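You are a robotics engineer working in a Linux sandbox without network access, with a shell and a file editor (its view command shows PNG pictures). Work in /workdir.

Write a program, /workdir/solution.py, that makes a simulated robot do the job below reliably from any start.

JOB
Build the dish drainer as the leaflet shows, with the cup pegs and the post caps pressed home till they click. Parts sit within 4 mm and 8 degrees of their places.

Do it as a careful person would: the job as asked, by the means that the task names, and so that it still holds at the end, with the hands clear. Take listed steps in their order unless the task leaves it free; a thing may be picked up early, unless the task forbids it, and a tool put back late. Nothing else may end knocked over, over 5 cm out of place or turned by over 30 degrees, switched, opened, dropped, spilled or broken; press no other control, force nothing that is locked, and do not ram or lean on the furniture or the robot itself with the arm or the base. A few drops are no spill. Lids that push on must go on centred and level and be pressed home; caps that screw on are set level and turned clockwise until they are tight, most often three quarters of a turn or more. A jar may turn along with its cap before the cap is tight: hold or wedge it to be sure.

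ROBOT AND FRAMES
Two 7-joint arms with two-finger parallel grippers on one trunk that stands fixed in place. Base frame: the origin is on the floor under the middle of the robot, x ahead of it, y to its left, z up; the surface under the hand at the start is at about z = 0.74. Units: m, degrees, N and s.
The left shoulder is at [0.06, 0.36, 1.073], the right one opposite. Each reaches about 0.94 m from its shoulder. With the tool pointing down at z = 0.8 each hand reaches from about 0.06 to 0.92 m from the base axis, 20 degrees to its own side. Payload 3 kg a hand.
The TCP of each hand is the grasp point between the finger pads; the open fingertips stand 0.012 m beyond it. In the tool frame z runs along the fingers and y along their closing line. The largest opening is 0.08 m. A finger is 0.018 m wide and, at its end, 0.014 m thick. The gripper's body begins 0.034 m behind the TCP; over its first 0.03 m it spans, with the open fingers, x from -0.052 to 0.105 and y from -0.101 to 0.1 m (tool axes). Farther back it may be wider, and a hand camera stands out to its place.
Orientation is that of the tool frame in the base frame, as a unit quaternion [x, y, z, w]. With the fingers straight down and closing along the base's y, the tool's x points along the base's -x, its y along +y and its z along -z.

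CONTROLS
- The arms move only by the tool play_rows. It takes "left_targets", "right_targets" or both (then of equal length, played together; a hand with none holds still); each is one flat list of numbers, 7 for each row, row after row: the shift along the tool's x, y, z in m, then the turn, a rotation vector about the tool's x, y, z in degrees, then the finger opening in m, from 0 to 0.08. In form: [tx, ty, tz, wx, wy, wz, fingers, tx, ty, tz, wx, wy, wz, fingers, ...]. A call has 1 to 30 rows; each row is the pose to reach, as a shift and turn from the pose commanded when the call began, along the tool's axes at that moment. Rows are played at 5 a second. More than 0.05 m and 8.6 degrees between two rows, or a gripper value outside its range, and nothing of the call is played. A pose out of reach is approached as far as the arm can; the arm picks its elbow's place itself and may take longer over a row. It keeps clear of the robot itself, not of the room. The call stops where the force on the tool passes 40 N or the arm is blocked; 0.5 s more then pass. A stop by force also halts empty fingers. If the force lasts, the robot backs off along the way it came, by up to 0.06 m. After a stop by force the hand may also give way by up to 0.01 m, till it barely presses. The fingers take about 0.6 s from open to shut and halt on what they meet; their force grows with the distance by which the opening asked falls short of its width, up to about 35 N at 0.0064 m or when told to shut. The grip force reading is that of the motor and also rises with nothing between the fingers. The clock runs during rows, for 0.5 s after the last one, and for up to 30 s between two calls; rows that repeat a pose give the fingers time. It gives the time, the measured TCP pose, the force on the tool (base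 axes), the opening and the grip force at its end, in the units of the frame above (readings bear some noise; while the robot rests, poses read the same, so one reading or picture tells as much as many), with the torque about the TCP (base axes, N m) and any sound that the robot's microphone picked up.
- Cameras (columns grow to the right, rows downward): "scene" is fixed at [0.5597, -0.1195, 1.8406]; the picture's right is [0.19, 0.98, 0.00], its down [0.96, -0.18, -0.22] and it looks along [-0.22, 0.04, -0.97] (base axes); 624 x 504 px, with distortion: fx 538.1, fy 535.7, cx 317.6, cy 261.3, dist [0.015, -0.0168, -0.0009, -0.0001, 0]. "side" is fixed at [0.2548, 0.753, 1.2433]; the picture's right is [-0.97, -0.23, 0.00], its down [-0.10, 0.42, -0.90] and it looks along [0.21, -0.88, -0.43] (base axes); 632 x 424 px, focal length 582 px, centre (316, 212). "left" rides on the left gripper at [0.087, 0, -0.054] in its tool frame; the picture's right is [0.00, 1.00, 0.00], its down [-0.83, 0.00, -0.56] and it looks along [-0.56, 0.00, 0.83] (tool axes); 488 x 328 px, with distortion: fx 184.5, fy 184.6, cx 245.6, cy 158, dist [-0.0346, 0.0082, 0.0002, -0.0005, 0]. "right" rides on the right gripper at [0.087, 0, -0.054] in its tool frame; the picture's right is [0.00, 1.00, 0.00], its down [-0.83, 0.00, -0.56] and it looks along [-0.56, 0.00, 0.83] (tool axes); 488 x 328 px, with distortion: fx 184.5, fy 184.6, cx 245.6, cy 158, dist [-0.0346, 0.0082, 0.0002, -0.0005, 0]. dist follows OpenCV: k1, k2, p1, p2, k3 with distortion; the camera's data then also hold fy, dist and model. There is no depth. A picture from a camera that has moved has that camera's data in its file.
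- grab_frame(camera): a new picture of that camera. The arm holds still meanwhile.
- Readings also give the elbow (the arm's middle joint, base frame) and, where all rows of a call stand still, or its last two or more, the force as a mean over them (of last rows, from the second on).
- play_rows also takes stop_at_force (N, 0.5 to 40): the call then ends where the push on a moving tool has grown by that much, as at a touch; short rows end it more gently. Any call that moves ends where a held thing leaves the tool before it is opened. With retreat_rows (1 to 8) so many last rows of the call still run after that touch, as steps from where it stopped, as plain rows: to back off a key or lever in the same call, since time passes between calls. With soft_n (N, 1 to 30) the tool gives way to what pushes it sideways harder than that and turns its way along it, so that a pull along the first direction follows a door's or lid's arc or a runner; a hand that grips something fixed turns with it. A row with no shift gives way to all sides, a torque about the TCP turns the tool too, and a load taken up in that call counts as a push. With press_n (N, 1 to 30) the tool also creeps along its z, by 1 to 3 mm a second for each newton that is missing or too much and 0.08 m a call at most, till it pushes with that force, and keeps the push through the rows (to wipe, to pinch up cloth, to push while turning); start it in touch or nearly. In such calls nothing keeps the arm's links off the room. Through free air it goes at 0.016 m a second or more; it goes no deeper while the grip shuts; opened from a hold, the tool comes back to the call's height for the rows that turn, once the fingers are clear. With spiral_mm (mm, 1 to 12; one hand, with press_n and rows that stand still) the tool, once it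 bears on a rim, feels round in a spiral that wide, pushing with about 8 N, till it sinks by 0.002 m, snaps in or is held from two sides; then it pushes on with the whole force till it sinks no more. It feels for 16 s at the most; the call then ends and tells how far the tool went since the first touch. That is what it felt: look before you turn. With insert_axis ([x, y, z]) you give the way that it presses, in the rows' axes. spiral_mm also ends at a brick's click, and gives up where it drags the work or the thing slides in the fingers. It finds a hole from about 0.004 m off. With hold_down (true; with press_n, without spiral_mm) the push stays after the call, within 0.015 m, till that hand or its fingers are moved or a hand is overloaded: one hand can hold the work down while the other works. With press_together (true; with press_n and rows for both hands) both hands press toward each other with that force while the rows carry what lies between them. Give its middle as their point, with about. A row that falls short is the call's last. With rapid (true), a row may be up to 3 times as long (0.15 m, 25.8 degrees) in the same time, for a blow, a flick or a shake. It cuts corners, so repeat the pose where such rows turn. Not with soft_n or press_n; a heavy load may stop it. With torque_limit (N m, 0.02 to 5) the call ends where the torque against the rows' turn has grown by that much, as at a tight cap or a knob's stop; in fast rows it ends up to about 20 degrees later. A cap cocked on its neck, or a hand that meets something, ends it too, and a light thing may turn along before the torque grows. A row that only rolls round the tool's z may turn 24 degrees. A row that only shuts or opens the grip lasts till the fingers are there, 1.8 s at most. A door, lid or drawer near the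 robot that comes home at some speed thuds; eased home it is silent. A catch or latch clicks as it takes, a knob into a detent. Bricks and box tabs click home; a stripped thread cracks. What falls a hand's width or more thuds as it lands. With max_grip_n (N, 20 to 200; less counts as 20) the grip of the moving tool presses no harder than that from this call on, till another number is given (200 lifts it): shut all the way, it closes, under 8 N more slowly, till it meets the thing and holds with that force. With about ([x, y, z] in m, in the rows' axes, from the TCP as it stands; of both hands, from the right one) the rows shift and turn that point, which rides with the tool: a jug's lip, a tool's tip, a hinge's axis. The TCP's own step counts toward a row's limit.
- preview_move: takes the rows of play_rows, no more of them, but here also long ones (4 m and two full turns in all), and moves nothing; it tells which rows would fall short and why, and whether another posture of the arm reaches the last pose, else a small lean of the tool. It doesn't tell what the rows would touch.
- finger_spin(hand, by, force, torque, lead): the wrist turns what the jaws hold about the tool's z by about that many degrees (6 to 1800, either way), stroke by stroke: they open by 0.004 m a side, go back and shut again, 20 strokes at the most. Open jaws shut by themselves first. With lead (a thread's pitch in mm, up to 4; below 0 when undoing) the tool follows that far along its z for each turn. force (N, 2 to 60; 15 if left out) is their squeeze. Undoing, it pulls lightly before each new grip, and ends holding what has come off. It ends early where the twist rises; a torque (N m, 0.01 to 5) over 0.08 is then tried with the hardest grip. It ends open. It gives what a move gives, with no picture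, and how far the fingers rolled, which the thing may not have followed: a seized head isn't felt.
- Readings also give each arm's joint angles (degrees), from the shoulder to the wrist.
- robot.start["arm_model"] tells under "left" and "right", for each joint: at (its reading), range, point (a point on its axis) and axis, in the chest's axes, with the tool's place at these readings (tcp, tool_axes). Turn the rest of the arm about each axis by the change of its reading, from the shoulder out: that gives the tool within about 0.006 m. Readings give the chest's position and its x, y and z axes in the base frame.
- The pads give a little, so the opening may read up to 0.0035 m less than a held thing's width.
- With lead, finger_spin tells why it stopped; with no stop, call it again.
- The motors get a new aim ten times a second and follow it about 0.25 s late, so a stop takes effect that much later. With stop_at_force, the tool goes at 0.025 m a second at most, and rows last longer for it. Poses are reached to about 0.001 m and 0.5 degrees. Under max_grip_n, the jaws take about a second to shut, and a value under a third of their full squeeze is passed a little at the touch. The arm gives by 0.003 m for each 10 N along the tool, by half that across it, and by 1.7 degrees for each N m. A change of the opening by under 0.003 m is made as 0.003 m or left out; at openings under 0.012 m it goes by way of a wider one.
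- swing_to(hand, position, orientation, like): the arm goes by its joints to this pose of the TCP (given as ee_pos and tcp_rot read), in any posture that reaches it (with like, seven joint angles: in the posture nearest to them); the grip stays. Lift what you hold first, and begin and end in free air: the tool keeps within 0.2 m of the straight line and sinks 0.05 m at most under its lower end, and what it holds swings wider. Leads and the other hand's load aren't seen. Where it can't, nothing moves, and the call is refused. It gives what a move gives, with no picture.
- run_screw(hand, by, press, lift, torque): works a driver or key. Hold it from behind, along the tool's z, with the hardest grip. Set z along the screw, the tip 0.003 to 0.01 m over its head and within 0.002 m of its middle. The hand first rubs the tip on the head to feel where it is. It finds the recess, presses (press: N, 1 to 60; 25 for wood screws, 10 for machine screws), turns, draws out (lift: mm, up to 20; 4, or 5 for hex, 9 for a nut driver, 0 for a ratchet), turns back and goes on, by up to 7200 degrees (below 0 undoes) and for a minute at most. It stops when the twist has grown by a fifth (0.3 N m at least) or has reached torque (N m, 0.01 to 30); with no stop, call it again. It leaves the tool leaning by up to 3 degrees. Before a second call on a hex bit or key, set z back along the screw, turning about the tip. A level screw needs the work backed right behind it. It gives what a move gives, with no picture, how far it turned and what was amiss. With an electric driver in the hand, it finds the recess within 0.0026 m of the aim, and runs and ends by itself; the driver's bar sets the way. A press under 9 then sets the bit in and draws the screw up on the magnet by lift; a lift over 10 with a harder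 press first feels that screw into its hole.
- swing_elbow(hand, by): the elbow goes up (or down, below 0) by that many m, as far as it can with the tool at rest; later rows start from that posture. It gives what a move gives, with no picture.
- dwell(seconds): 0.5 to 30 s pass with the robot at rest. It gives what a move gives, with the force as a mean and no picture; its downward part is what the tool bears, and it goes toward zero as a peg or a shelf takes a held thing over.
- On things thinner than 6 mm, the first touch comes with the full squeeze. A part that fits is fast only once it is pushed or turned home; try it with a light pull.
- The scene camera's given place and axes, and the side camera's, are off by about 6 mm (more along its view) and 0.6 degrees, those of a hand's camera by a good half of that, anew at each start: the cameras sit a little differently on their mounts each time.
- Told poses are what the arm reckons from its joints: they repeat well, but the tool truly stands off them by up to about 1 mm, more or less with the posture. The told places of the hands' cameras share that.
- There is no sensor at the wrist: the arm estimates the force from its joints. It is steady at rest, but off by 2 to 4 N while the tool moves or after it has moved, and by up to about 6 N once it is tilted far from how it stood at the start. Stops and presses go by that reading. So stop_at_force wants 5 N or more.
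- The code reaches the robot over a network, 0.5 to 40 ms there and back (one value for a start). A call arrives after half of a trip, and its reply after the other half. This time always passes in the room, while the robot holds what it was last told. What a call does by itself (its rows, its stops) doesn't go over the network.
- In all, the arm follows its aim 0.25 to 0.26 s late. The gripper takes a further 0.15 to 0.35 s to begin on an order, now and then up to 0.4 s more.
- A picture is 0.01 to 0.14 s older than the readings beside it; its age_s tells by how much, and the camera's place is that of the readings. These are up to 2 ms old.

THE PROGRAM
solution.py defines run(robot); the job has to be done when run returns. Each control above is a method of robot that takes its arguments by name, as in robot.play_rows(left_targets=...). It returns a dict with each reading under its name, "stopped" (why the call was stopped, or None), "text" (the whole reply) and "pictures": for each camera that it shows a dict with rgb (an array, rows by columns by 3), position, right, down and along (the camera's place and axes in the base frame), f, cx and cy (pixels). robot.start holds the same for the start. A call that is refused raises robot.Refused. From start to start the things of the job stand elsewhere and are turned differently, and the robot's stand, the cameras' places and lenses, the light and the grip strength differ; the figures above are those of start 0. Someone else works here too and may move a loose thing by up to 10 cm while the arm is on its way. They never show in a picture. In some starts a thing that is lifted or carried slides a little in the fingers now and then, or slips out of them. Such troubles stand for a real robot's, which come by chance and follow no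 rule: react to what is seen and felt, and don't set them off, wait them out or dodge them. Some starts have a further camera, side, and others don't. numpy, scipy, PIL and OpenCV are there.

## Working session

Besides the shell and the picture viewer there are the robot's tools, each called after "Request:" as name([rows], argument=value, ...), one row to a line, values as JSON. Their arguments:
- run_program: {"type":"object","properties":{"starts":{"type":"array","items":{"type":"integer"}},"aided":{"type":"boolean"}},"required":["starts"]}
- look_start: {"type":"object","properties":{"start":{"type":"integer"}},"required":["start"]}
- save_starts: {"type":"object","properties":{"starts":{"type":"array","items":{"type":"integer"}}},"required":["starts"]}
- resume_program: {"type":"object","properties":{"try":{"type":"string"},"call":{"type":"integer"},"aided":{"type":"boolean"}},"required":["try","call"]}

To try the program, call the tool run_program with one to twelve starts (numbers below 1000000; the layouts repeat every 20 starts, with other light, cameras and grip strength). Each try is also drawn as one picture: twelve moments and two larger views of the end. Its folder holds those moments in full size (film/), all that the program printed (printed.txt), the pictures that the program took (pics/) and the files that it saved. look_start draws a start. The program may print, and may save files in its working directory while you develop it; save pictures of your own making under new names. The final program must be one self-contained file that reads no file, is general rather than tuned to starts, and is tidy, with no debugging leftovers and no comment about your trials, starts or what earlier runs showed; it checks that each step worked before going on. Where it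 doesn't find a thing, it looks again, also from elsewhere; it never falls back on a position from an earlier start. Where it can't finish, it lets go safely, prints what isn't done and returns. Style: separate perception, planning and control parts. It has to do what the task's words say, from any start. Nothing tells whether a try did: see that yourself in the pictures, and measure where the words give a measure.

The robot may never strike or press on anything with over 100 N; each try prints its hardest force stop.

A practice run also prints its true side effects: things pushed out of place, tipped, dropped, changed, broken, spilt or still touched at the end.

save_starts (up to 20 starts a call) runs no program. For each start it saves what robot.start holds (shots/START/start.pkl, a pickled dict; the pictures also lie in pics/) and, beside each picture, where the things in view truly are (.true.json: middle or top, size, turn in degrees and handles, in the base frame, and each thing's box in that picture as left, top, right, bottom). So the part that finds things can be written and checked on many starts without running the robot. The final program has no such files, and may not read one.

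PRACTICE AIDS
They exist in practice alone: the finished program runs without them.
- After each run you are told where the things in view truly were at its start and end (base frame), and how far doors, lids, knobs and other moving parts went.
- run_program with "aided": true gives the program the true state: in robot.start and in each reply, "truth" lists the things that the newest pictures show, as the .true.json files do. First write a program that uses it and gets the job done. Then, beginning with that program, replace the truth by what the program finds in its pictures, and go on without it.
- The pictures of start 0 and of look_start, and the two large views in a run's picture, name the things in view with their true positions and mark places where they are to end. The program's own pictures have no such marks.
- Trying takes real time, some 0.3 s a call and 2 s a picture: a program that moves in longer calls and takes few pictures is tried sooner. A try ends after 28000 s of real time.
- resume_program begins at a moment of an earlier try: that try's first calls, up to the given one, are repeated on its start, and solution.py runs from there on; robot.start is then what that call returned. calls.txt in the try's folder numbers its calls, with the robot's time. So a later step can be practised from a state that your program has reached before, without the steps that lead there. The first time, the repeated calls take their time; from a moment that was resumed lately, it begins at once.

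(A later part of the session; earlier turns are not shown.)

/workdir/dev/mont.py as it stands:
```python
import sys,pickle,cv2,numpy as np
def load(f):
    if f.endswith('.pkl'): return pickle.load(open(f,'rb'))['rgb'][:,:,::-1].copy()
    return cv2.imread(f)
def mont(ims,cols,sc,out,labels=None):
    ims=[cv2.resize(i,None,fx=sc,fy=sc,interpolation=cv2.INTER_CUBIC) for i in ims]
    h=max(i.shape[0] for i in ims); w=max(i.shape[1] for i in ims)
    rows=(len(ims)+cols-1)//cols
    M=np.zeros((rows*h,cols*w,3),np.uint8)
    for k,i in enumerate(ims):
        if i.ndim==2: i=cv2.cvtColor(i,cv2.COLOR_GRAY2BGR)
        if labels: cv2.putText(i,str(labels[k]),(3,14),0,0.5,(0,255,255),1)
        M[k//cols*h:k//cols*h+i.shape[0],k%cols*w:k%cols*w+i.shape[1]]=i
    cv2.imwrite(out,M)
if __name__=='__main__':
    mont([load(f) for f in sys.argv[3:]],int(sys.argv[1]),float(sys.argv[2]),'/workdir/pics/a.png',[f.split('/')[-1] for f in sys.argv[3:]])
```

View /workdir/pics/a.png

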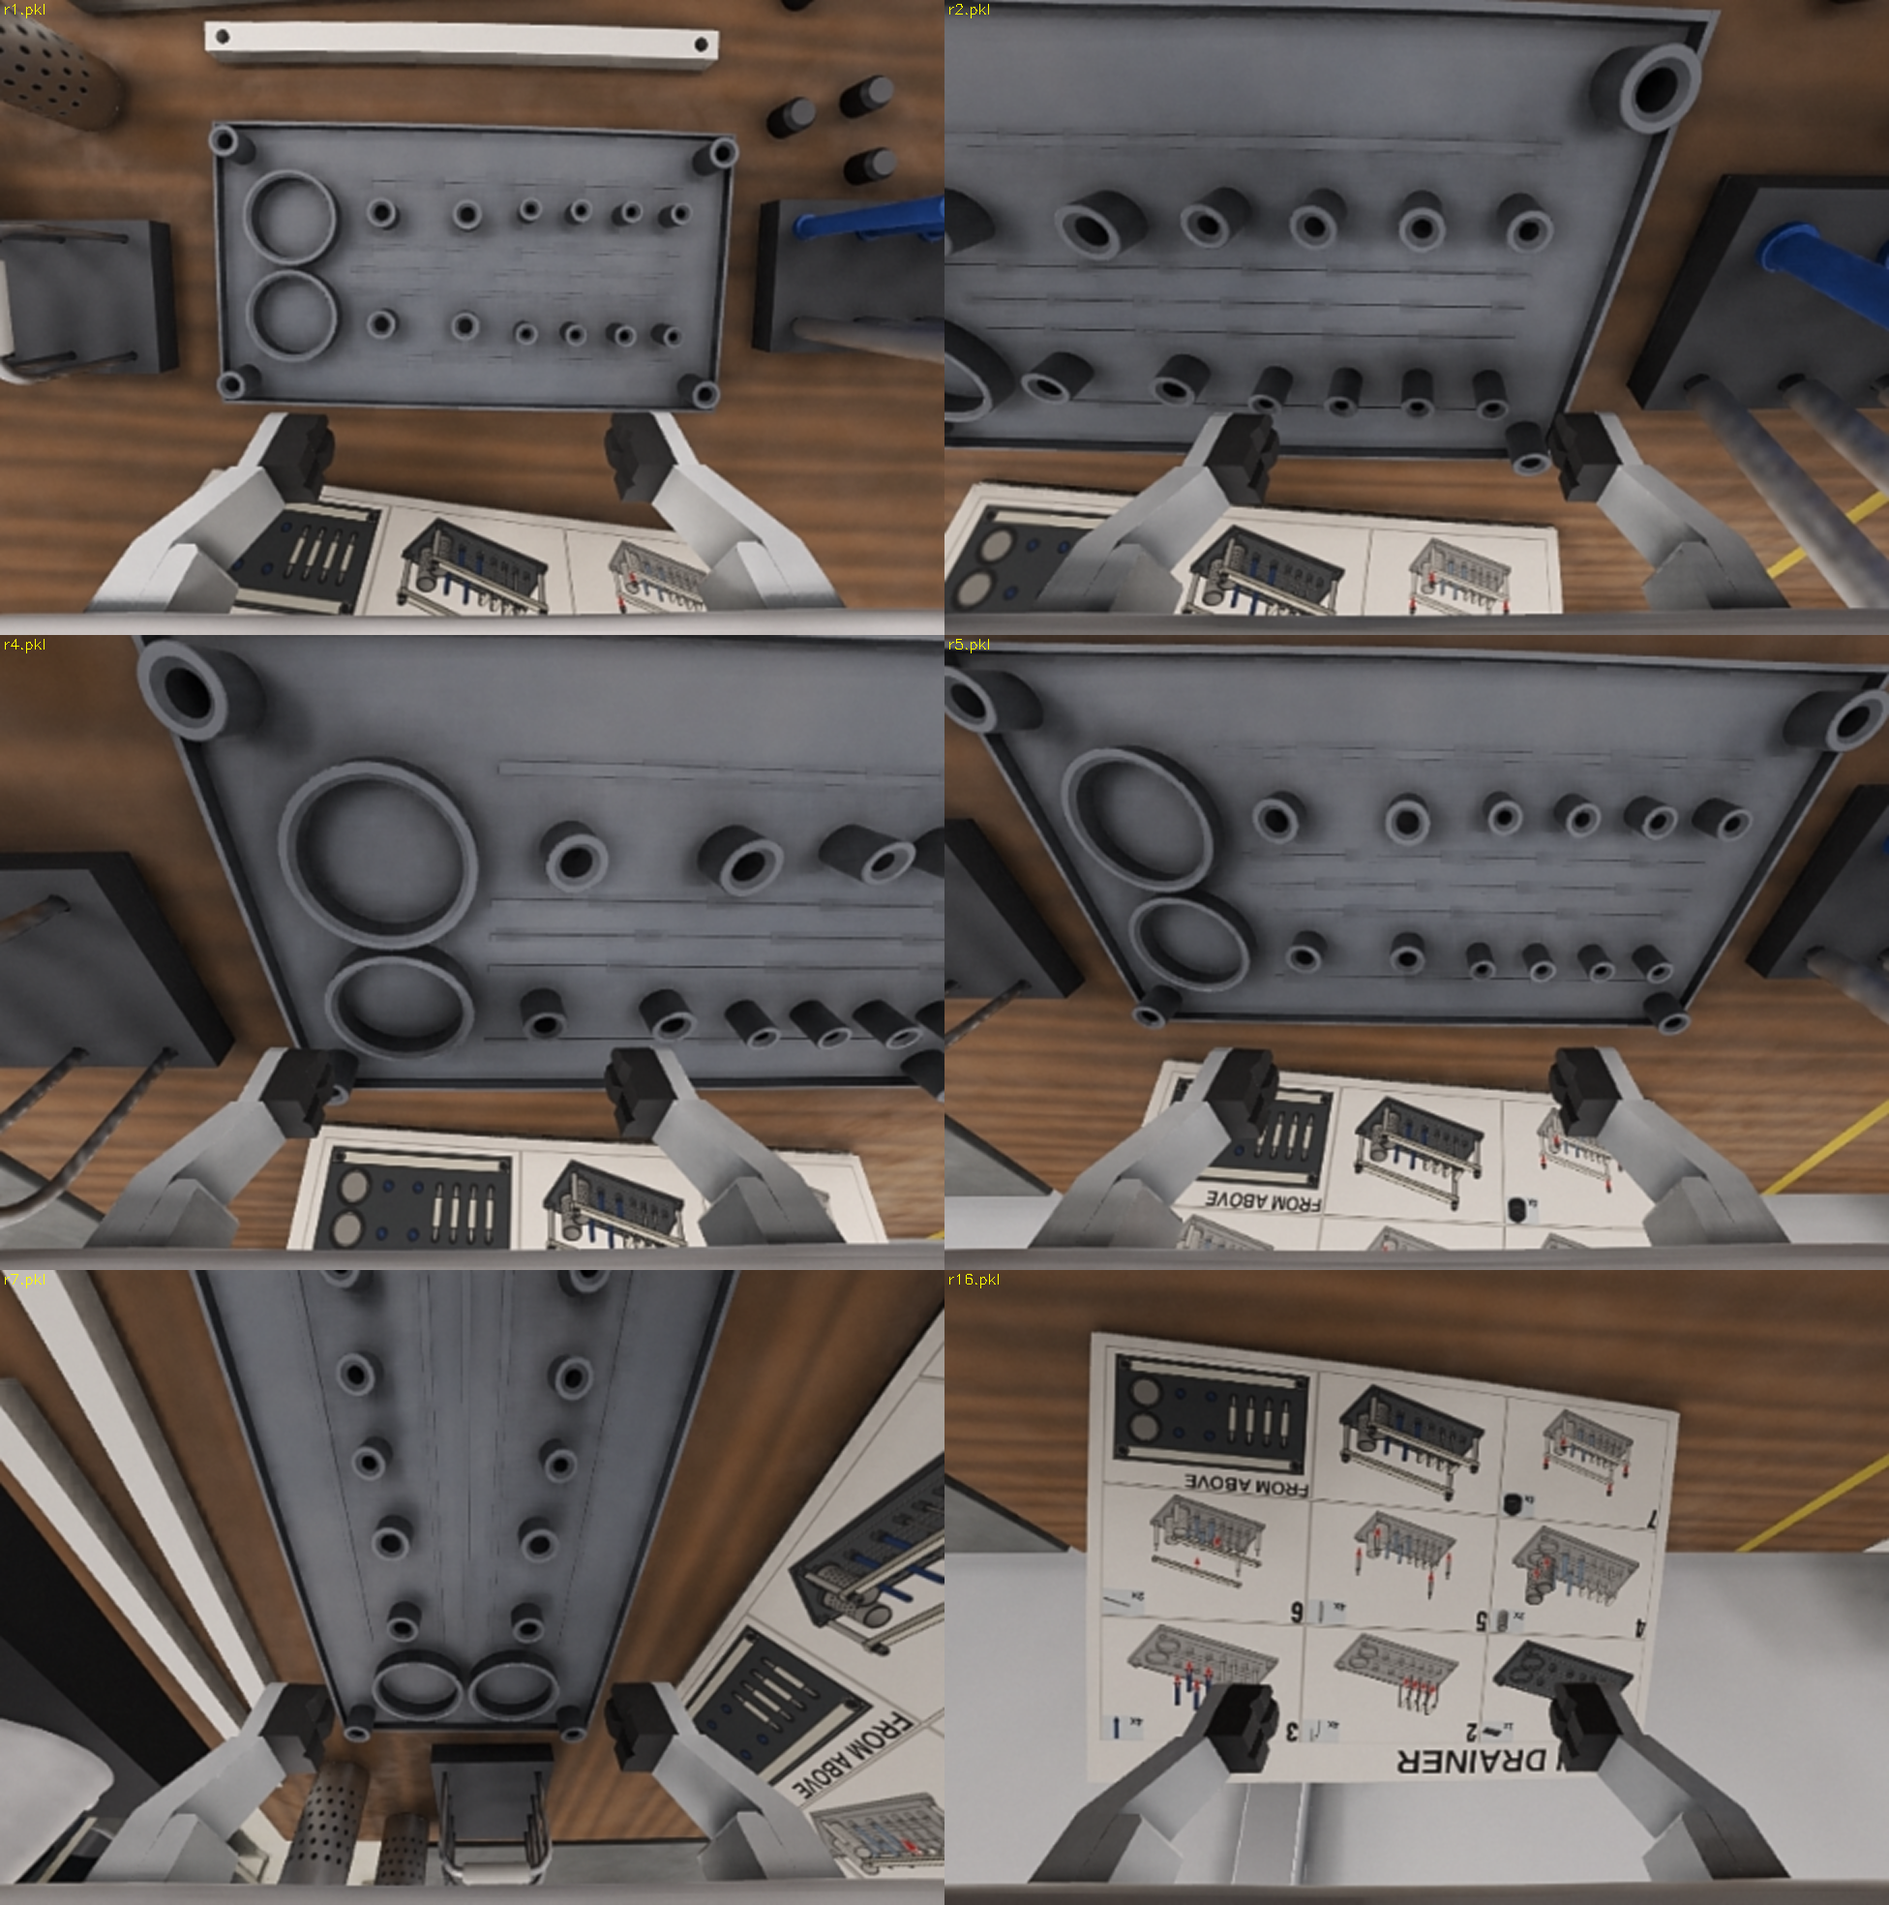

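```bash
cd /workdir; D=runs/004_start0; python3 dev/mont.py 2 1.9 $D/r10.pkl $D/r11.pkl $D/r12.pkl $D/r13.pkl $D/l1.pkl $D/l3.pkl $D/l5.pkl $D/r14.pkl
```

```text
(no output)
```

View /workdir/pics/a.png

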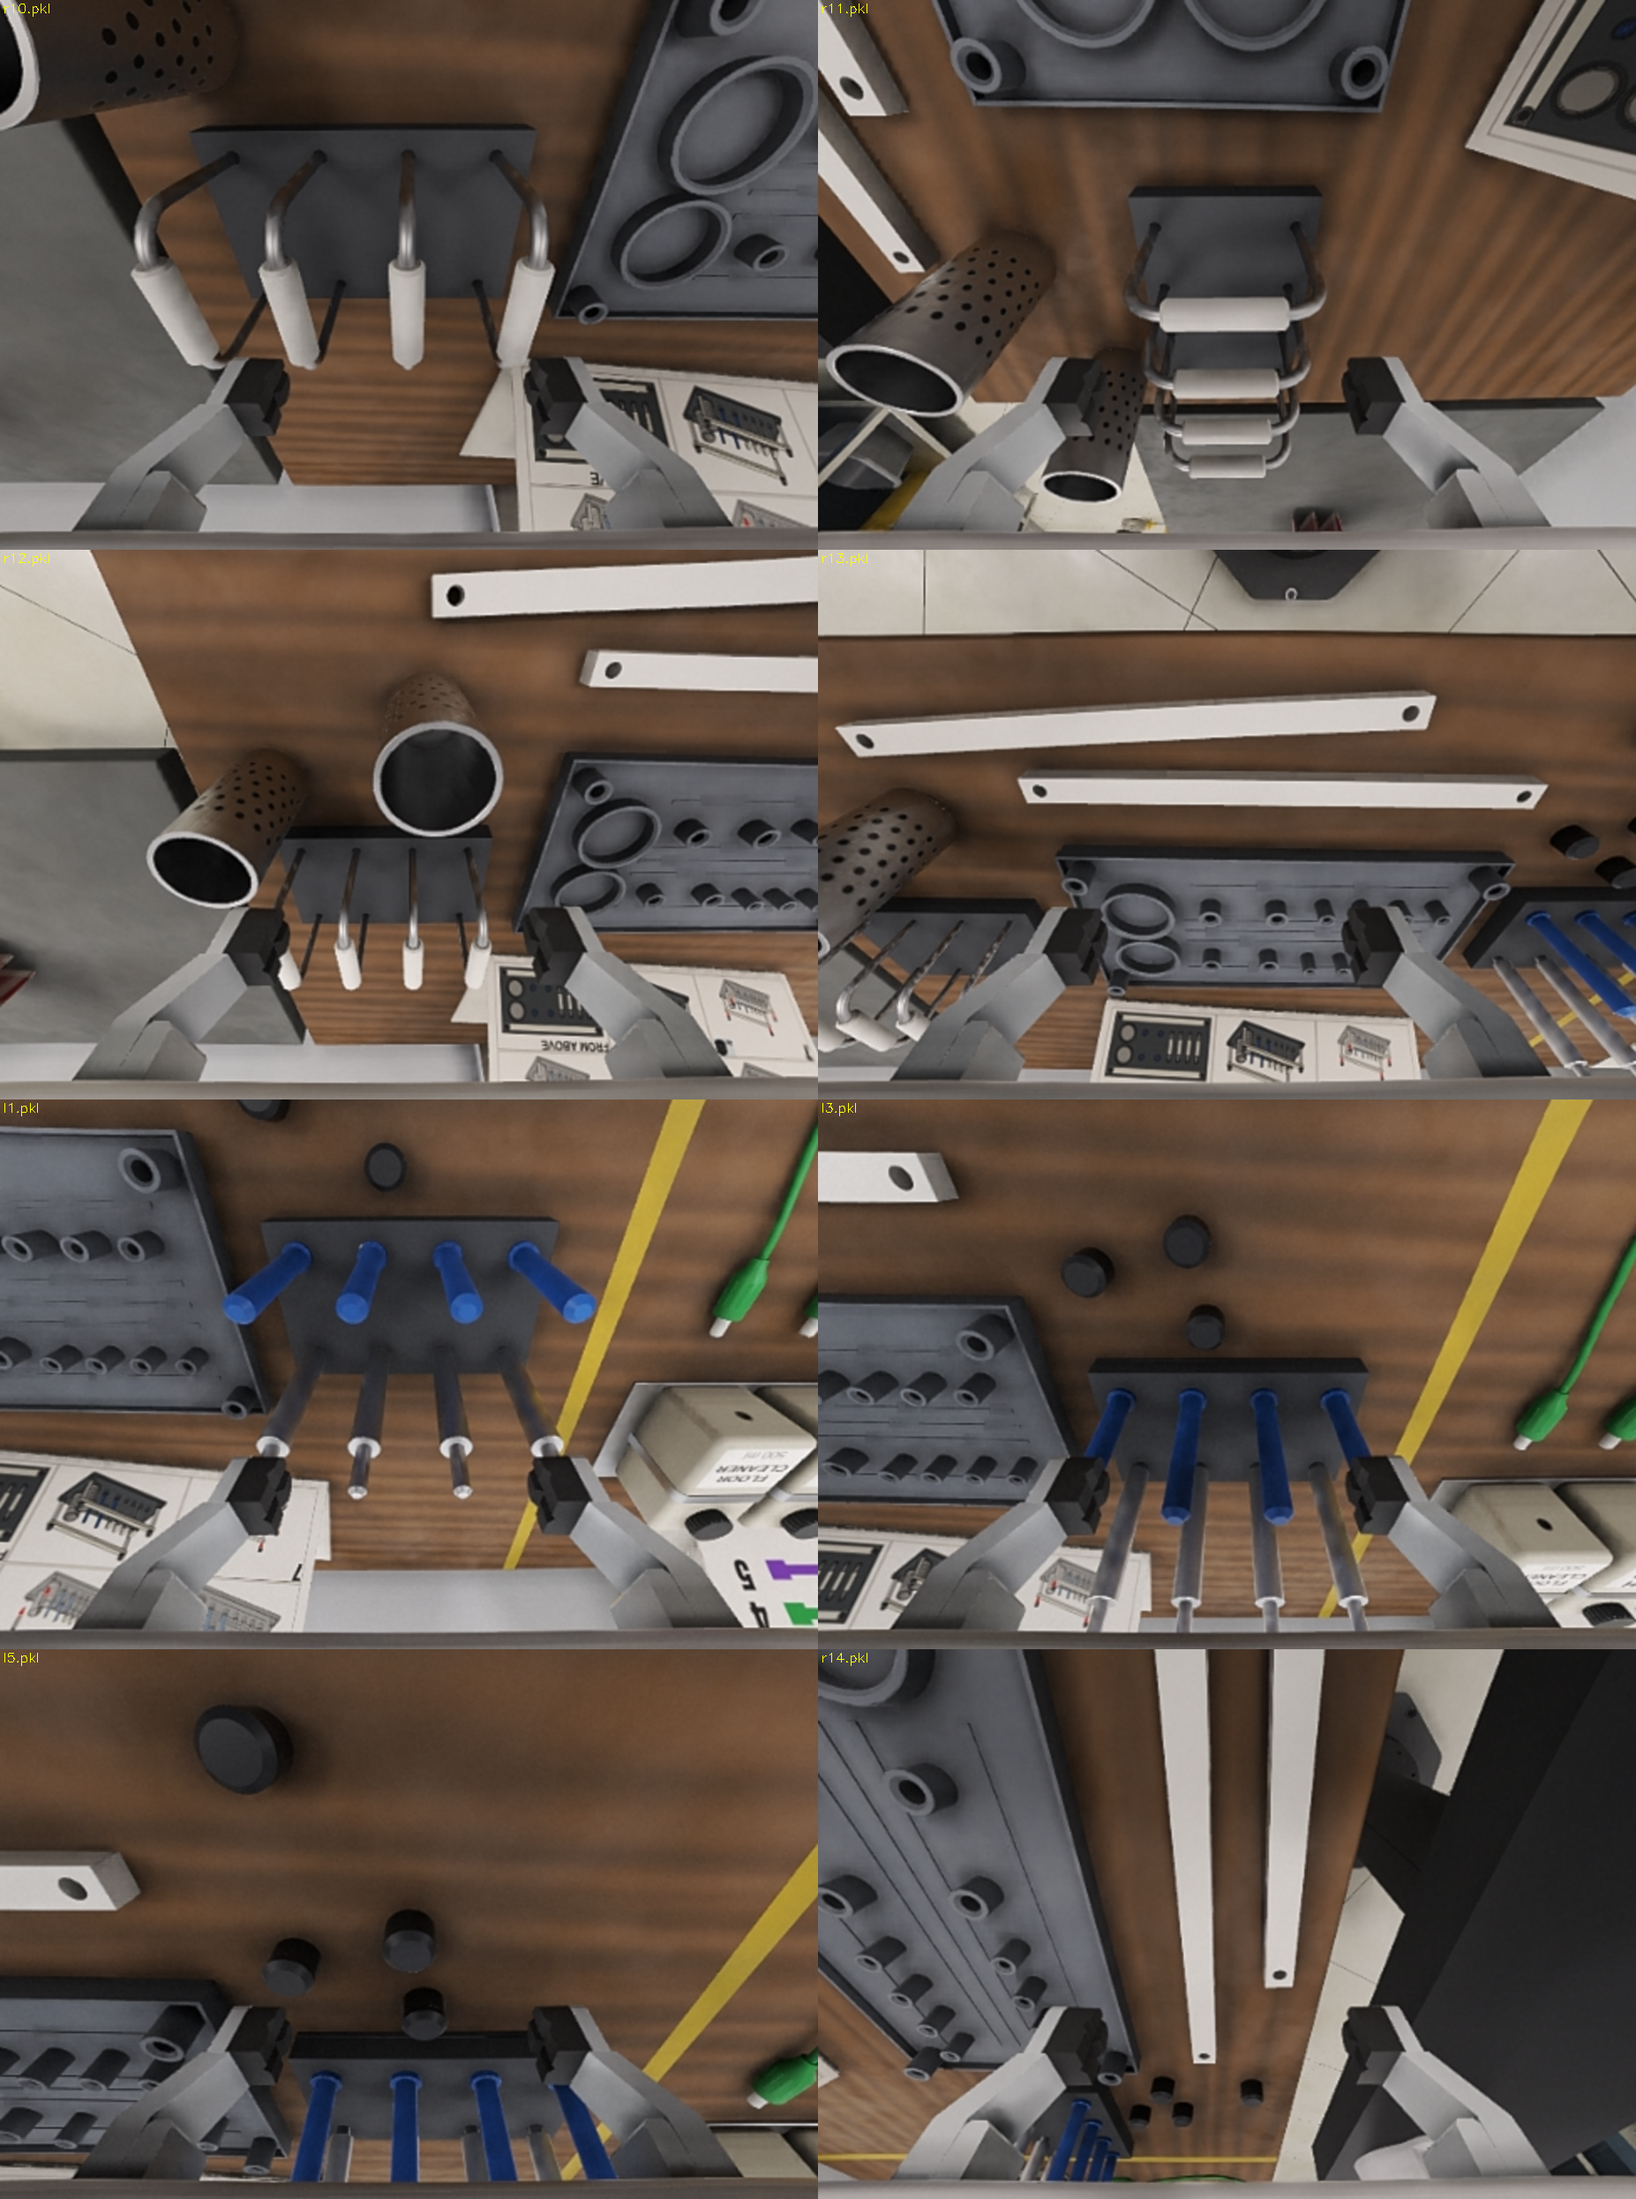

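```bash
cd /workdir; python3 -c "
import pickle,numpy as np,cv2
from scipy.spatial.transform import Rotation as Rot
np.set_printoptions(precision=4,suppress=True,linewidth=200)
ims=[]
for i in range(20):
    s=pickle.load(open(f'shots/{i}/start.pkl','rb'))
    for h in ('left','right'):
        p=s['pictures'][h]; R=Rot.from_quat(s[h+'_tcp_rot']).as_matrix()
        if i<8 and h=='left' or i<3: print(i,h,R.T@(p['position']-s[h+'_ee_pos']),R.T@p['along'],R.T@p['right'],p['f'],p.get('fy'),p['cx'],p['cy'],p.get('dist'),p['rgb'].shape)
    if i<6: ims.append(cv2.resize(s['pictures']['right']['rgb'][190:280,100:390,::-1],None,fx=3,fy=3,interpolation=cv2.INTER_CUBIC))
    print('   scene',s['pictures']['scene'].get('model'),s['pictures']['scene'].get('dist'), s['pictures']['left']['f'],s['pictures']['right']['f']) if i%4==0 else 0
cv2.imwrite('pics/a.png',np.vstack([np.hstack(ims[k:k+2]) for k in (0,2,4)]))
"
```

```text
0 left [ 0.0864 -0.0005 -0.0541] [-0.5622 -0.0002  0.827 ] [-0.0013  1.     -0.0007] 184.5 184.6 245.6 158.0 [-0.0346  0.0082  0.0002 -0.0005  0.    ] (328, 488, 3)
0 right [ 0.088  0.    -0.053] [-0.5614 -0.0003  0.8275] [-0.0013  1.     -0.0005] 184.5 184.6 245.6 158.0 [-0.0346  0.0082  0.0002 -0.0005  0.    ] (328, 488, 3)
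   scene radial [ 0.015  -0.0168 -0.0009 -0.0001  0.    ] 184.5 184.5
1 left [ 0.0869 -0.0003 -0.0542] [-0.5624  0.0015  0.8269] [ 0.0002  1.     -0.0015] 184.5 184.6 245.6 158.0 [-0.0346  0.0082  0.0002 -0.0005  0.    ] (328, 488, 3)
1 right [ 0.0875  0.0008 -0.0533] [-0.5624  0.0012  0.827 ] [-0.      1.     -0.0016] 184.5 184.6 245.6 158.0 [-0.0346  0.0082  0.0002 -0.0005  0.    ] (328, 488, 3)
2 left [ 0.0865 -0.0003 -0.054 ] [-0.5623 -0.0011  0.827 ] [-0.001   1.      0.0008] 184.5 184.6 245.6 158.0 [-0.0346  0.0082  0.0002 -0.0005  0.    ] (328, 488, 3)
2 right [ 0.0871 -0.0009 -0.0533] [-0.5623 -0.0011  0.8269] [-0.0013  1.      0.0004] 184.5 184.6 245.6 158.0 [-0.0346  0.0082  0.0002 -0.0005  0.    ] (328, 488, 3)
3 left [ 0.0863  0.0002 -0.054 ] [-0.5623 -0.0002  0.8269] [-0.0005  1.      0.    ] 184.5 184.6 245.6 158.0 [-0.0346  0.0082  0.0002 -0.0005  0.    ] (328, 488, 3)
4 left [ 0.0868  0.0003 -0.0541] [-0.5631 -0.0015  0.8263] [-0.0006  1.      0.0013] 184.5 184.6 245.6 158.0 [-0.0346  0.0082  0.0002 -0.0005  0.    ] (328, 488, 3)
   scene radial [ 0.015  -0.0168 -0.0009 -0.0001  0.    ] 184.5 184.5
5 left [ 0.0868 -0.0004 -0.0539] [-0.563   0.0013  0.8266] [ 0.0014  1.     -0.0006] 184.5 184.6 245.6 158.0 [-0.0346  0.0082  0.0002 -0.0005  0.    ] (328, 488, 3)
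6 left [ 0.0864  0.0005 -0.0541] [-0.5624 -0.002   0.8268] [-0.0006  1.      0.002 ] 184.5 184.6 245.6 158.0 [-0.0346  0.0082  0.0002 -0.0005  0.    ] (328, 488, 3)
7 left [ 0.0867  0.0006 -0.054 ] [-0.5628  0.0002  0.8266] [ 0.      1.     -0.0002] 184.5 184.6 245.6 158.0 [-0.0346  0.0082  0.0002 -0.0005  0.    ] (328, 488, 3)
   scene radial [ 0.015  -0.0168 -0.0009 -0.0001  0.    ] 184.5 184.5
   scene radial [ 0.015  -0.0168 -0.0009 -0.0001  0.    ] 184.5 184.5
   scene radial [ 0.015  -0.0168 -0.0009 -0.0001  0.    ] 184.5 184.5
```

View /workdir/pics/a.png

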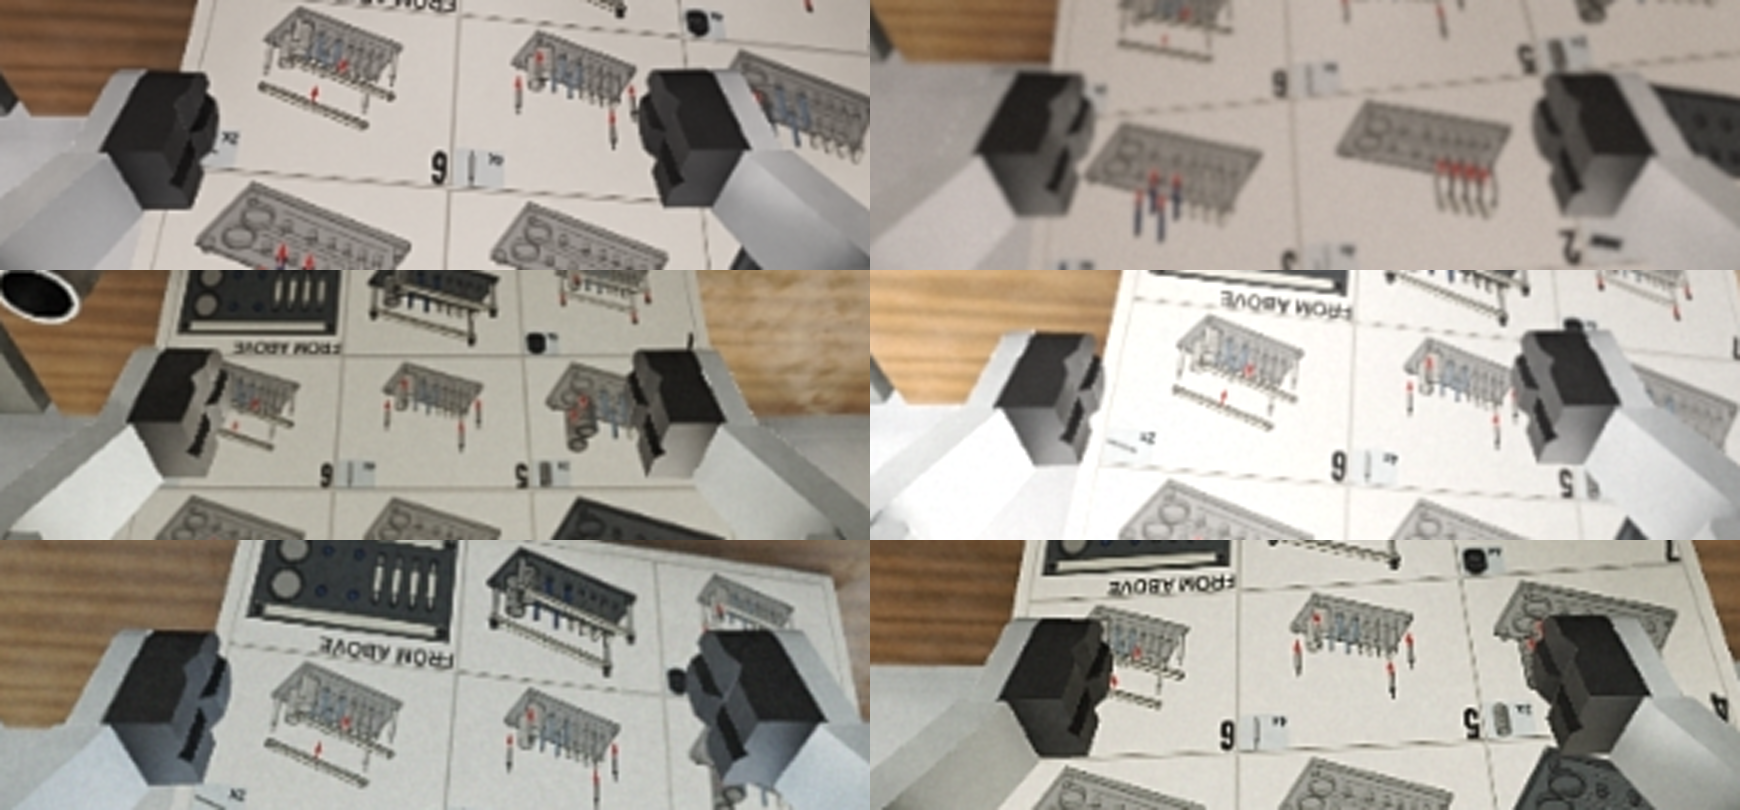

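```bash
cd /workdir; cat > dev/vis0.py <<'E'
import numpy as np, cv2, pickle
from scipy.spatial.transform import Rotation as Rot
from scipy.ndimage import map_coordinates
from scipy.optimize import least_squares
np.set_printoptions(precision=4,suppress=True,linewidth=200)
class View:
    def __init__(s,pic,mount=np.zeros(6)):
        s.pic=pic; s.rgb=pic['rgb']; s.gray=s.rgb.astype(np.float32).mean(2)
        R=np.column_stack([pic['right'],pic['down'],pic['along']]); u,_,v=np.linalg.svd(R); s.R0=u@v; s.p0=np.array(pic['position'])
        s.f=np.array([pic['f'],pic.get('fy',pic['f'])]); s.c=np.array([pic['cx'],pic['cy']]); s.d=np.array(pic.get('dist',np.zeros(5)))
        s.set(mount)
    def set(s,m):
        s.p=s.p0+s.R0@m[:3]; s.R=s.R0@Rot.from_rotvec(m[3:]).as_matrix()
    def proj(s,P):
        Q=(P-s.p)@s.R; z=np.maximum(Q[...,2],1e-3); x=Q[...,0]/z; y=Q[...,1]/z
        k1,k2,p1,p2,k3=s.d; r=x*x+y*y; g=1+r*(k1+r*(k2+r*k3))
        return np.stack([x*g+2*p1*x*y+p2*(r+2*x*x),y*g+p1*(r+2*y*y)+2*p2*x*y],-1)*s.f+s.c
    def ortho(s,x0,x1,y0,y1,z,res):
        X,Y=np.meshgrid(np.arange(x0,x1,res),np.arange(y0,y1,res),indexing='ij')
        uv=s.proj(np.stack([X,Y,np.full_like(X,z)],-1)).astype(np.float32)
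        return cv2.remap(s.rgb,uv[...,0],uv[...,1],cv2.INTER_CUBIC)
def ld(f): return pickle.load(open(f,'rb'))
E
cd dev; python3 -c "
from vis0 import *
D='../runs/004_start0/'
for n in ['r0','r1','r5','r6','r7','r11','r16','l0','l5']:
    p=ld(D+n+'.pkl'); v=View(p); print(n,p['R'].T@(v.p-p['tcp']),Rot.from_matrix(p['R'].T@v.R).as_euler('zxy',degrees=True))
v=View(ld(D+'r1.pkl'))
o=v.ortho(0.38,0.62,-0.305,0.095,0.765,0.00025)[:,:,::-1].copy()
o=np.clip(o*1.6,0,255).astype(np.uint8)
for k in range(0,1600,80): cv2.line(o,(k,0),(k,960),(0,255,0),1)
for k in range(68,960,80): cv2.line(o,(0,k),(1600,k),(0,255,0),1)
cv2.imwrite('../pics/a.png',o)
"
```

```text
r0 [ 0.0881  0.     -0.053 ] [ 90.0883  -0.0004 -34.1859]
r1 [ 0.0877  0.0001 -0.0523] [ 89.9933   0.0572 -34.1665]
r5 [ 0.088  -0.0003 -0.0532] [ 90.0519  -0.0752 -34.154 ]
r6 [ 0.0865  0.0017 -0.0532] [ 90.0657   0.0121 -34.1906]
r7 [ 0.0867 -0.0018 -0.0529] [ 90.0421   0.0393 -34.1795]
r11 [ 0.0865 -0.0013 -0.0531] [ 90.0682   0.0329 -34.2463]
r16 [ 0.0882  0.     -0.0537] [ 90.0871   0.0725 -34.1657]
l0 [ 0.0865  0.     -0.0543] [ 90.0624   0.0221 -34.1954]
l5 [ 0.0865 -0.0007 -0.0538] [ 90.0369  -0.0428 -34.1715]
```

View /workdir/pics/a.png

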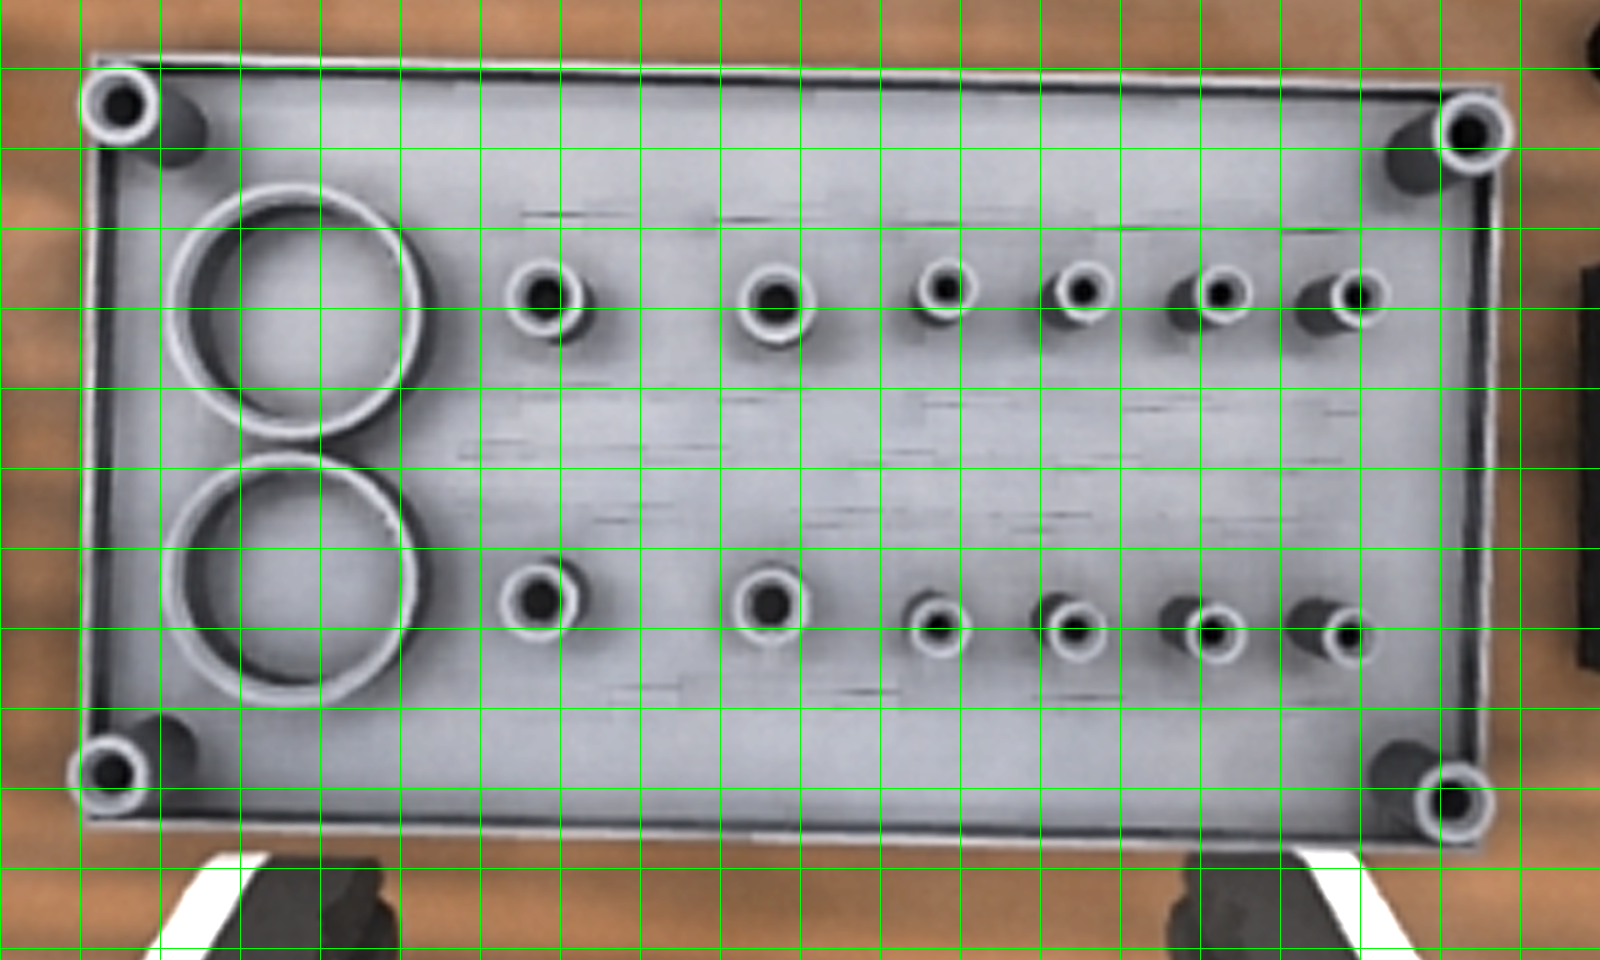

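```bash
cd /workdir/dev; cat > ba0.py <<'E'
from vis0 import *
D='../runs/004_start0/'
for n in [f'r{i}' for i in range(17)]+[f'l{i}' for i in range(6)]:
    p=ld(D+n+'.pkl'); v=View(p); print(n,p['tcp'],(v.p-p['tcp']-p['R']@np.array([0.0865,0,-0.054]))*1000)
# params: mount6, base x,y,yaw, geometry
names=['r0','r1','r2','r3','r4','r5','r6','r7','r8','r15']
V=[View(ld(D+n+'.pkl')) for n in names]
G=dict(hb0=.056,hb1=.090,hb2=.124,hb3=.158,ha=.042,hz=.768,hro=.0078,hri=.0055,pb0=-.044,pb1=.014,pa=.038,pz=.764,pro=.0098,pri=.007,ca=.083,cb=.167,cz=.77,cro=.010,cri=.0072,qb=-.106,qa=.0335,qz=.76,qro=.032,qri=.029)
keys=list(G)
def rings(g):
    o=[]
    for s in(-1,1):
        for k in range(4): o.append((s*g['ha'],g[f'hb{k}'],g['hz'],g['hro'],g['hri']))
        for k in range(2): o.append((s*g['pa'],g[f'pb{k}'],g['pz'],g['pro'],g['pri']))
        for k in(-1,1): o.append((s*g['ca'],k*g['cb'],g['cz'],g['cro'],g['cri']))
        o.append((s*g['qa'],g['qb'],g['qz'],g['qro'],g['qri']))
    return np.array(o)
th=np.arange(24)*np.pi/12; C=np.stack([np.cos(th),np.sin(th),0*th],-1)
def pts(x):
    g=dict(zip(keys,x[9:])); r=rings(g); R=Rot.from_euler('z',x[8]).as_matrix()
    P=[];N=[];S=[]
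    for j,s in((3,-1),(4,1)):
        P.append((r[:,None,:3]+r[:,None,j:j+1]*C).reshape(-1,3)); N.append(np.tile(C,(len(r),1))); S.append(np.full(len(r)*24,s))
    return np.vstack(P)@R.T+[x[6],x[7],0],np.vstack(N)@R.T,np.concatenate(S)
x=np.r_[np.zeros(6),0.493,-0.109,-0.02,[G[k] for k in keys]]
def measure(v,P,N,S,w):
    uv=v.proj(P); t=v.proj(P+np.cross(N,[0,0,1])*1e-4)-uv; n=np.stack([t[:,1],-t[:,0]],-1); n/=np.linalg.norm(n,axis=1)[:,None]
    n*=np.sign(((v.proj(P+N*1e-4)-uv)*n).sum(1))[:,None]
    s=np.arange(-w-.5,w+.51,.25); Q=uv[:,None]+s[None,:,None]*n[:,None]
    I=map_coordinates(v.gray,[Q[...,1],Q[...,0]],order=3,mode='nearest'); g=(I[:,4:]-I[:,:-4])*S[:,None]; s=s[2:-2]
    k=g.argmax(1); ok=(k>0)&(k<len(s)-1); k=np.clip(k,1,len(s)-2); i=np.arange(len(k))
    a,b,c=g[i,k-1],g[i,k],g[i,k+1]; off=s[k]+.25*.5*(a-c)/np.minimum(a-2*b+c,-1e-6)
    ok&=(b>5)&(uv[:,0]>4)&(uv[:,0]<484)&(uv[:,1]>4)&(uv[:,1]<210)
    return uv+off[:,None]*n,n,ok
# coarse per-view shift first
def score(v,x):
    g=dict(zip(keys,x[9:])); r=rings(g); R=Rot.from_euler('z',x[8]).as_matrix()
    P=(r[:,None,:3]+(r[:,None,3:4]+r[:,None,4:5])/2*C).reshape(-1,3)@R.T+[x[6],x[7],0]; uv=v.proj(P)
    ok=(uv[:,0]>4)&(uv[:,0]<484)&(uv[:,1]>4)&(uv[:,1]<210)
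    H=v.gray-cv2.GaussianBlur(v.gray,(0,0),3)
    return map_coordinates(H,[uv[ok,1],uv[ok,0]],order=1).mean()
loc=[]
for v in V:
    best=max((score(v,x+np.r_[np.zeros(6),a,b,0,np.zeros(len(keys))]),a,b) for a in np.arange(-.008,.008,.0007) for b in np.arange(-.008,.008,.0007)); loc.append(best[1:]); print(best)
for it,w in enumerate([2,1.5,1.5,1,1,1]):
    M=[]
    for v,l in zip(V,loc):
        xx=x.copy()
        if it==0: xx[6:8]+=l
        v.set(x[:6]); M.append(measure(v,*pts(xx),w))
    def res(x):
        P,_,_=pts(x); o=[]
        for v,(q,n,ok) in zip(V,M):
            v.set(x[:6]); o.append(((v.proj(P[ok])-q[ok])*n[ok]).sum(1))
        o.append([(x[9+keys.index('cz')]-.77)*1e5])
        return np.concatenate(o)
    r=least_squares(res,x,loss='soft_l1',f_scale=.3,x_scale=1e-3); x=r.x; print(np.median(abs(r.fun)),len(r.fun),x[:3]*1e3,np.degrees(x[3:6]),x[6:8],np.degrees(x[8]))
print({k:round(a*1e3,2) for k,a in zip(keys,x[9:].tolist())})
for nm,v,(q,n,ok) in zip(names,V,M):
    def res(y):
        xx=x.copy(); xx[6:9]+=y[:3]; P,_,_=pts(xx); P=P+[0,0,y[3]]; return ((v.proj(P[ok])-q[ok])*n[ok]).sum(1)
    r=least_squares(res,np.zeros(4),loss='soft_l1',f_scale=.3,x_scale=1e-3); print(nm,r.x*1e3,np.median(abs(r.fun)),ok.sum())
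np.save('x0.npy',x)
E
python3 ba0.py
```

```text
r0 [ 0.5506 -0.1065  0.9203] [-1.6  0.  -1. ]
r1 [ 0.5495 -0.105   0.9197] [-1.8694  0.0884 -0.8442]
r2 [ 0.5003 -0.0003  0.8201] [-1.6166  0.2561 -1.0455]
r3 [ 0.4999 -0.1005  0.8204] [-1.392   0.0504 -0.7264]
r4 [ 0.5    -0.2005  0.8197] [-1.5998  0.151  -1.0995]
r5 [ 0.4994 -0.1047  0.8702] [-1.5009 -0.254  -0.7995]
r6 [ 0.5004 -0.1049  0.87  ] [-1.7235  0.0235 -0.8222]
r7 [ 0.5006 -0.1054  0.8698] [-1.7894  0.2014 -1.1   ]
r8 [ 0.5003 -0.1053  0.9195] [-1.3922  0.1078 -0.7268]
r9 [ 0.4996 -0.4006  0.9197] [-1.6922 -0.1922 -0.4268]
r10 [ 0.5161 -0.3972  0.8704] [-1.3925  0.2191 -0.7266]
r11 [ 0.516  -0.3514  0.87  ] [-1.3237  0.0237 -0.8775]
r12 [ 0.3905 -0.4     0.8996] [-1.7081  0.0435 -0.7728]
r13 [ 0.3192 -0.1508  0.8794] [-1.2003  0.119  -0.9997]
r14 [ 0.3202 -0.1104  0.8492] [-1.3     0.2469 -1.1445]
r15 [ 0.5006 -0.1004  0.9994] [-1.2854  0.1536 -0.5536]
r16 [ 0.6198 -0.0995  0.9798] [-1.2946  0.0403 -1.0805]
l0 [0.4999 0.2011 0.9698] [-0.   0.   0.3]
l1 [0.4998 0.2001 0.8999] [ 0.2998 -1.073   0.3   ]
l2 [0.4666 0.1768 0.8596] [ 0.0078 -0.7     0.1731]
l3 [0.4196 0.1999 0.8602] [ 0.1153 -0.3077  0.1465]
l4 [0.3712 0.18   0.8602] [-0.1847 -0.3     0.3464]
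l5 [0.3707 0.18   0.8002] [-0.0002 -0.673  -0.2   ]
(np.float32(2.26773), np.float64(-0.00029999999999999905), np.float64(-0.0009999999999999992))
(np.float32(4.8796034), np.float64(0.00040000000000000105), np.float64(-0.00029999999999999905))
(np.float32(2.4138486), np.float64(0.0032000000000000015), np.float64(-0.00029999999999999905))
(np.float32(1.5422845), np.float64(-0.0045), np.float64(0.007400000000000002))
(np.float32(1.9447072), np.float64(-0.00029999999999999905), np.float64(0.004600000000000002))
(np.float32(2.094357), np.float64(-0.0009999999999999992), np.float64(0.005300000000000003))
(np.float32(1.381769), np.float64(-0.0045), np.float64(-0.0009999999999999992))
(np.float32(2.0844069), np.float64(-0.0045), np.float64(0.0032000000000000015))
(np.float32(2.5030272), np.float64(0.0018000000000000013), np.float64(-0.00029999999999999905))
(np.float32(2.9211137), np.float64(0.0011000000000000003), np.float64(-0.0009999999999999992))
0.9140264068338886 1731 [-0.2051 -1.5498  1.2362] [-0.0036  0.194   0.7242] [ 0.4921 -0.1059] -1.8222697821522336
0.489914654841192 1684 [ 0.1463 -1.707   0.9199] [-0.1314  0.1493  0.5179] [ 0.4925 -0.106 ] -1.7337785279515627
0.46822263838295763 1770 [ 0.1315 -1.852   0.6085] [-0.2149  0.1533  0.4045] [ 0.4927 -0.1062] -1.646015278662698
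0.353767325741109 1461 [ 0.1724 -1.725   0.478 ] [-0.2166  0.1522  0.3255] [ 0.4928 -0.1063] -1.5852400018903077
0.3339117304353696 1495 [ 0.1456 -1.6593  0.3674] [-0.2344  0.1575  0.2563] [ 0.4931 -0.1065] -1.5206331927806993
0.32102259858789367 1527 [ 0.0395 -1.6547  0.1767] [-0.2628  0.1799  0.183 ] [ 0.4932 -0.1066] -1.4416457472252693
{'hb0': 58.46, 'hb1': 92.21, 'hb2': 126.18, 'hb3': 160.45, 'ha': 42.77, 'hz': 768.45, 'hro': 6.62, 'hri': 6.19, 'pb0': -44.71, 'pb1': 13.36, 'pa': 37.35, 'pz': 763.12, 'pro': 11.94, 'pri': 8.07, 'ca': 81.72, 'cb': 164.85, 'cz': 770.0, 'cro': 9.87, 'cri': 6.89, 'qb': -107.36, 'qa': 33.54, 'qz': 757.08, 'qro': 33.19, 'qri': 28.12}
r0 [ 0.1142  0.1643  0.3405 -0.4519] 0.2148922107300998 167
r1 [0.0392 0.0164 1.3002 0.8085] 0.19491627065975523 248
r2 [-0.0025 -0.0366  0.1825  0.0518] 0.29864018422217353 93
r3 [ 0.0396  0.0751  0.9871 -0.16  ] 0.31620362017264786 70
r4 [ 0.0476  0.0422 -2.1186  0.0739] 0.46086559894034446 60
r5 [ 0.0885  0.1006  0.1071 -0.1527] 0.28561454282315846 250
r6 [-0.387   0.0883 -2.2485  0.2511] 0.37781725833766927 55
r7 [-0.1934 -0.1524 -2.9529  0.048 ] 0.32056611997765605 47
r8 [-0.0105 -0.3713 -0.4841 -0.0613] 0.2274363752049019 262
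r15 [ 0.2793  0.2336 -0.0917 -0.2365] 0.2219267889065757 274
```

```bash
cd /workdir/dev; sed -i 's/^G=dict.*/G=dict(hb0=.038,hb1=.072,hb2=.106,hb3=.140,ha=.042,hz=.768,hro=.0078,hri=.0055,pb0=-.062,pb1=-.004,pa=.038,pz=.764,pro=.0098,pri=.007,ca=.082,cb=.165,cz=.77,cro=.010,cri=.0072,qb=-.127,qa=.034,qz=.758,qro=.0325,qri=.029)/; s/^for n in \[f.r{i}.*/for n in []:/; s/; print(best)//' ba0.py; python3 ba0.py
```

```text
0.28135305134784716 5714 [1.6427 0.1883 0.2554] [-0.3773  0.3024  0.0248] [ 0.4957 -0.1045] -1.2065824143086157
0.27090542885568347 5880 [1.6625 0.0902 0.3018] [-0.3907  0.3008  0.0305] [ 0.4957 -0.1045] -1.2147520814301929
0.26621959095754555 5938 [1.6655 0.1037 0.2972] [-0.3883  0.3014  0.0335] [ 0.4957 -0.1045] -1.2183407754469808
0.2261086285797389 5797 [1.6623 0.2155 0.3025] [-0.3661  0.3074  0.0439] [ 0.4957 -0.1045] -1.2304542073034916
0.221996739379614 5778 [1.6392 0.2259 0.3577] [-0.3624  0.3157  0.0434] [ 0.4957 -0.1044] -1.2299144170445764
0.2197209336952573 5758 [1.6267 0.2306 0.3884] [-0.3601  0.3206  0.0424] [ 0.4957 -0.1044] -1.2281267072749262
{'hb0': 37.89, 'hb1': 71.87, 'hb2': 105.94, 'hb3': 139.98, 'ha': 42.0, 'hz': 768.41, 'hro': 7.33, 'hri': 5.23, 'pb0': -62.06, 'pb1': -4.1, 'pa': 37.94, 'pz': 765.51, 'pro': 9.75, 'pri': 7.16, 'ca': 81.95, 'cb': 165.33, 'cz': 770.0, 'cro': 9.9, 'cri': 6.99, 'qb': -125.9, 'qa': 33.89, 'qz': 760.74, 'qro': 32.18, 'qri': 27.45}
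r0 [-0.1134 -0.1122  0.5141  0.0231] 0.15712092325327104 709
r1 [-0.1263  0.0699  0.3903  0.233 ] 0.15379515022103732 743
r2 [ 0.167   0.1955  0.956  -0.4166] 0.24429101526533442 384
r3 [-0.0175  0.0269  0.0873 -0.0677] 0.20876732569840234 497
r4 [0.0219 0.161  0.4285 0.0658] 0.18578650210844505 396
r5 [ 0.0036 -0.1056 -0.3959  0.2139] 0.19348931013099915 771
r6 [ 0.0873  0.1343 -1.5581  0.1384] 0.14827286777493143 400
r7 [ 0.2299 -0.1384  1.5757 -0.286 ] 0.1784917952108141 405
r8 [-0.2011 -0.6078 -1.2682  0.1782] 0.14905281043921198 753
r15 [ 0.2435  0.1152 -0.5106  0.0107] 0.20469278870899296 699
```

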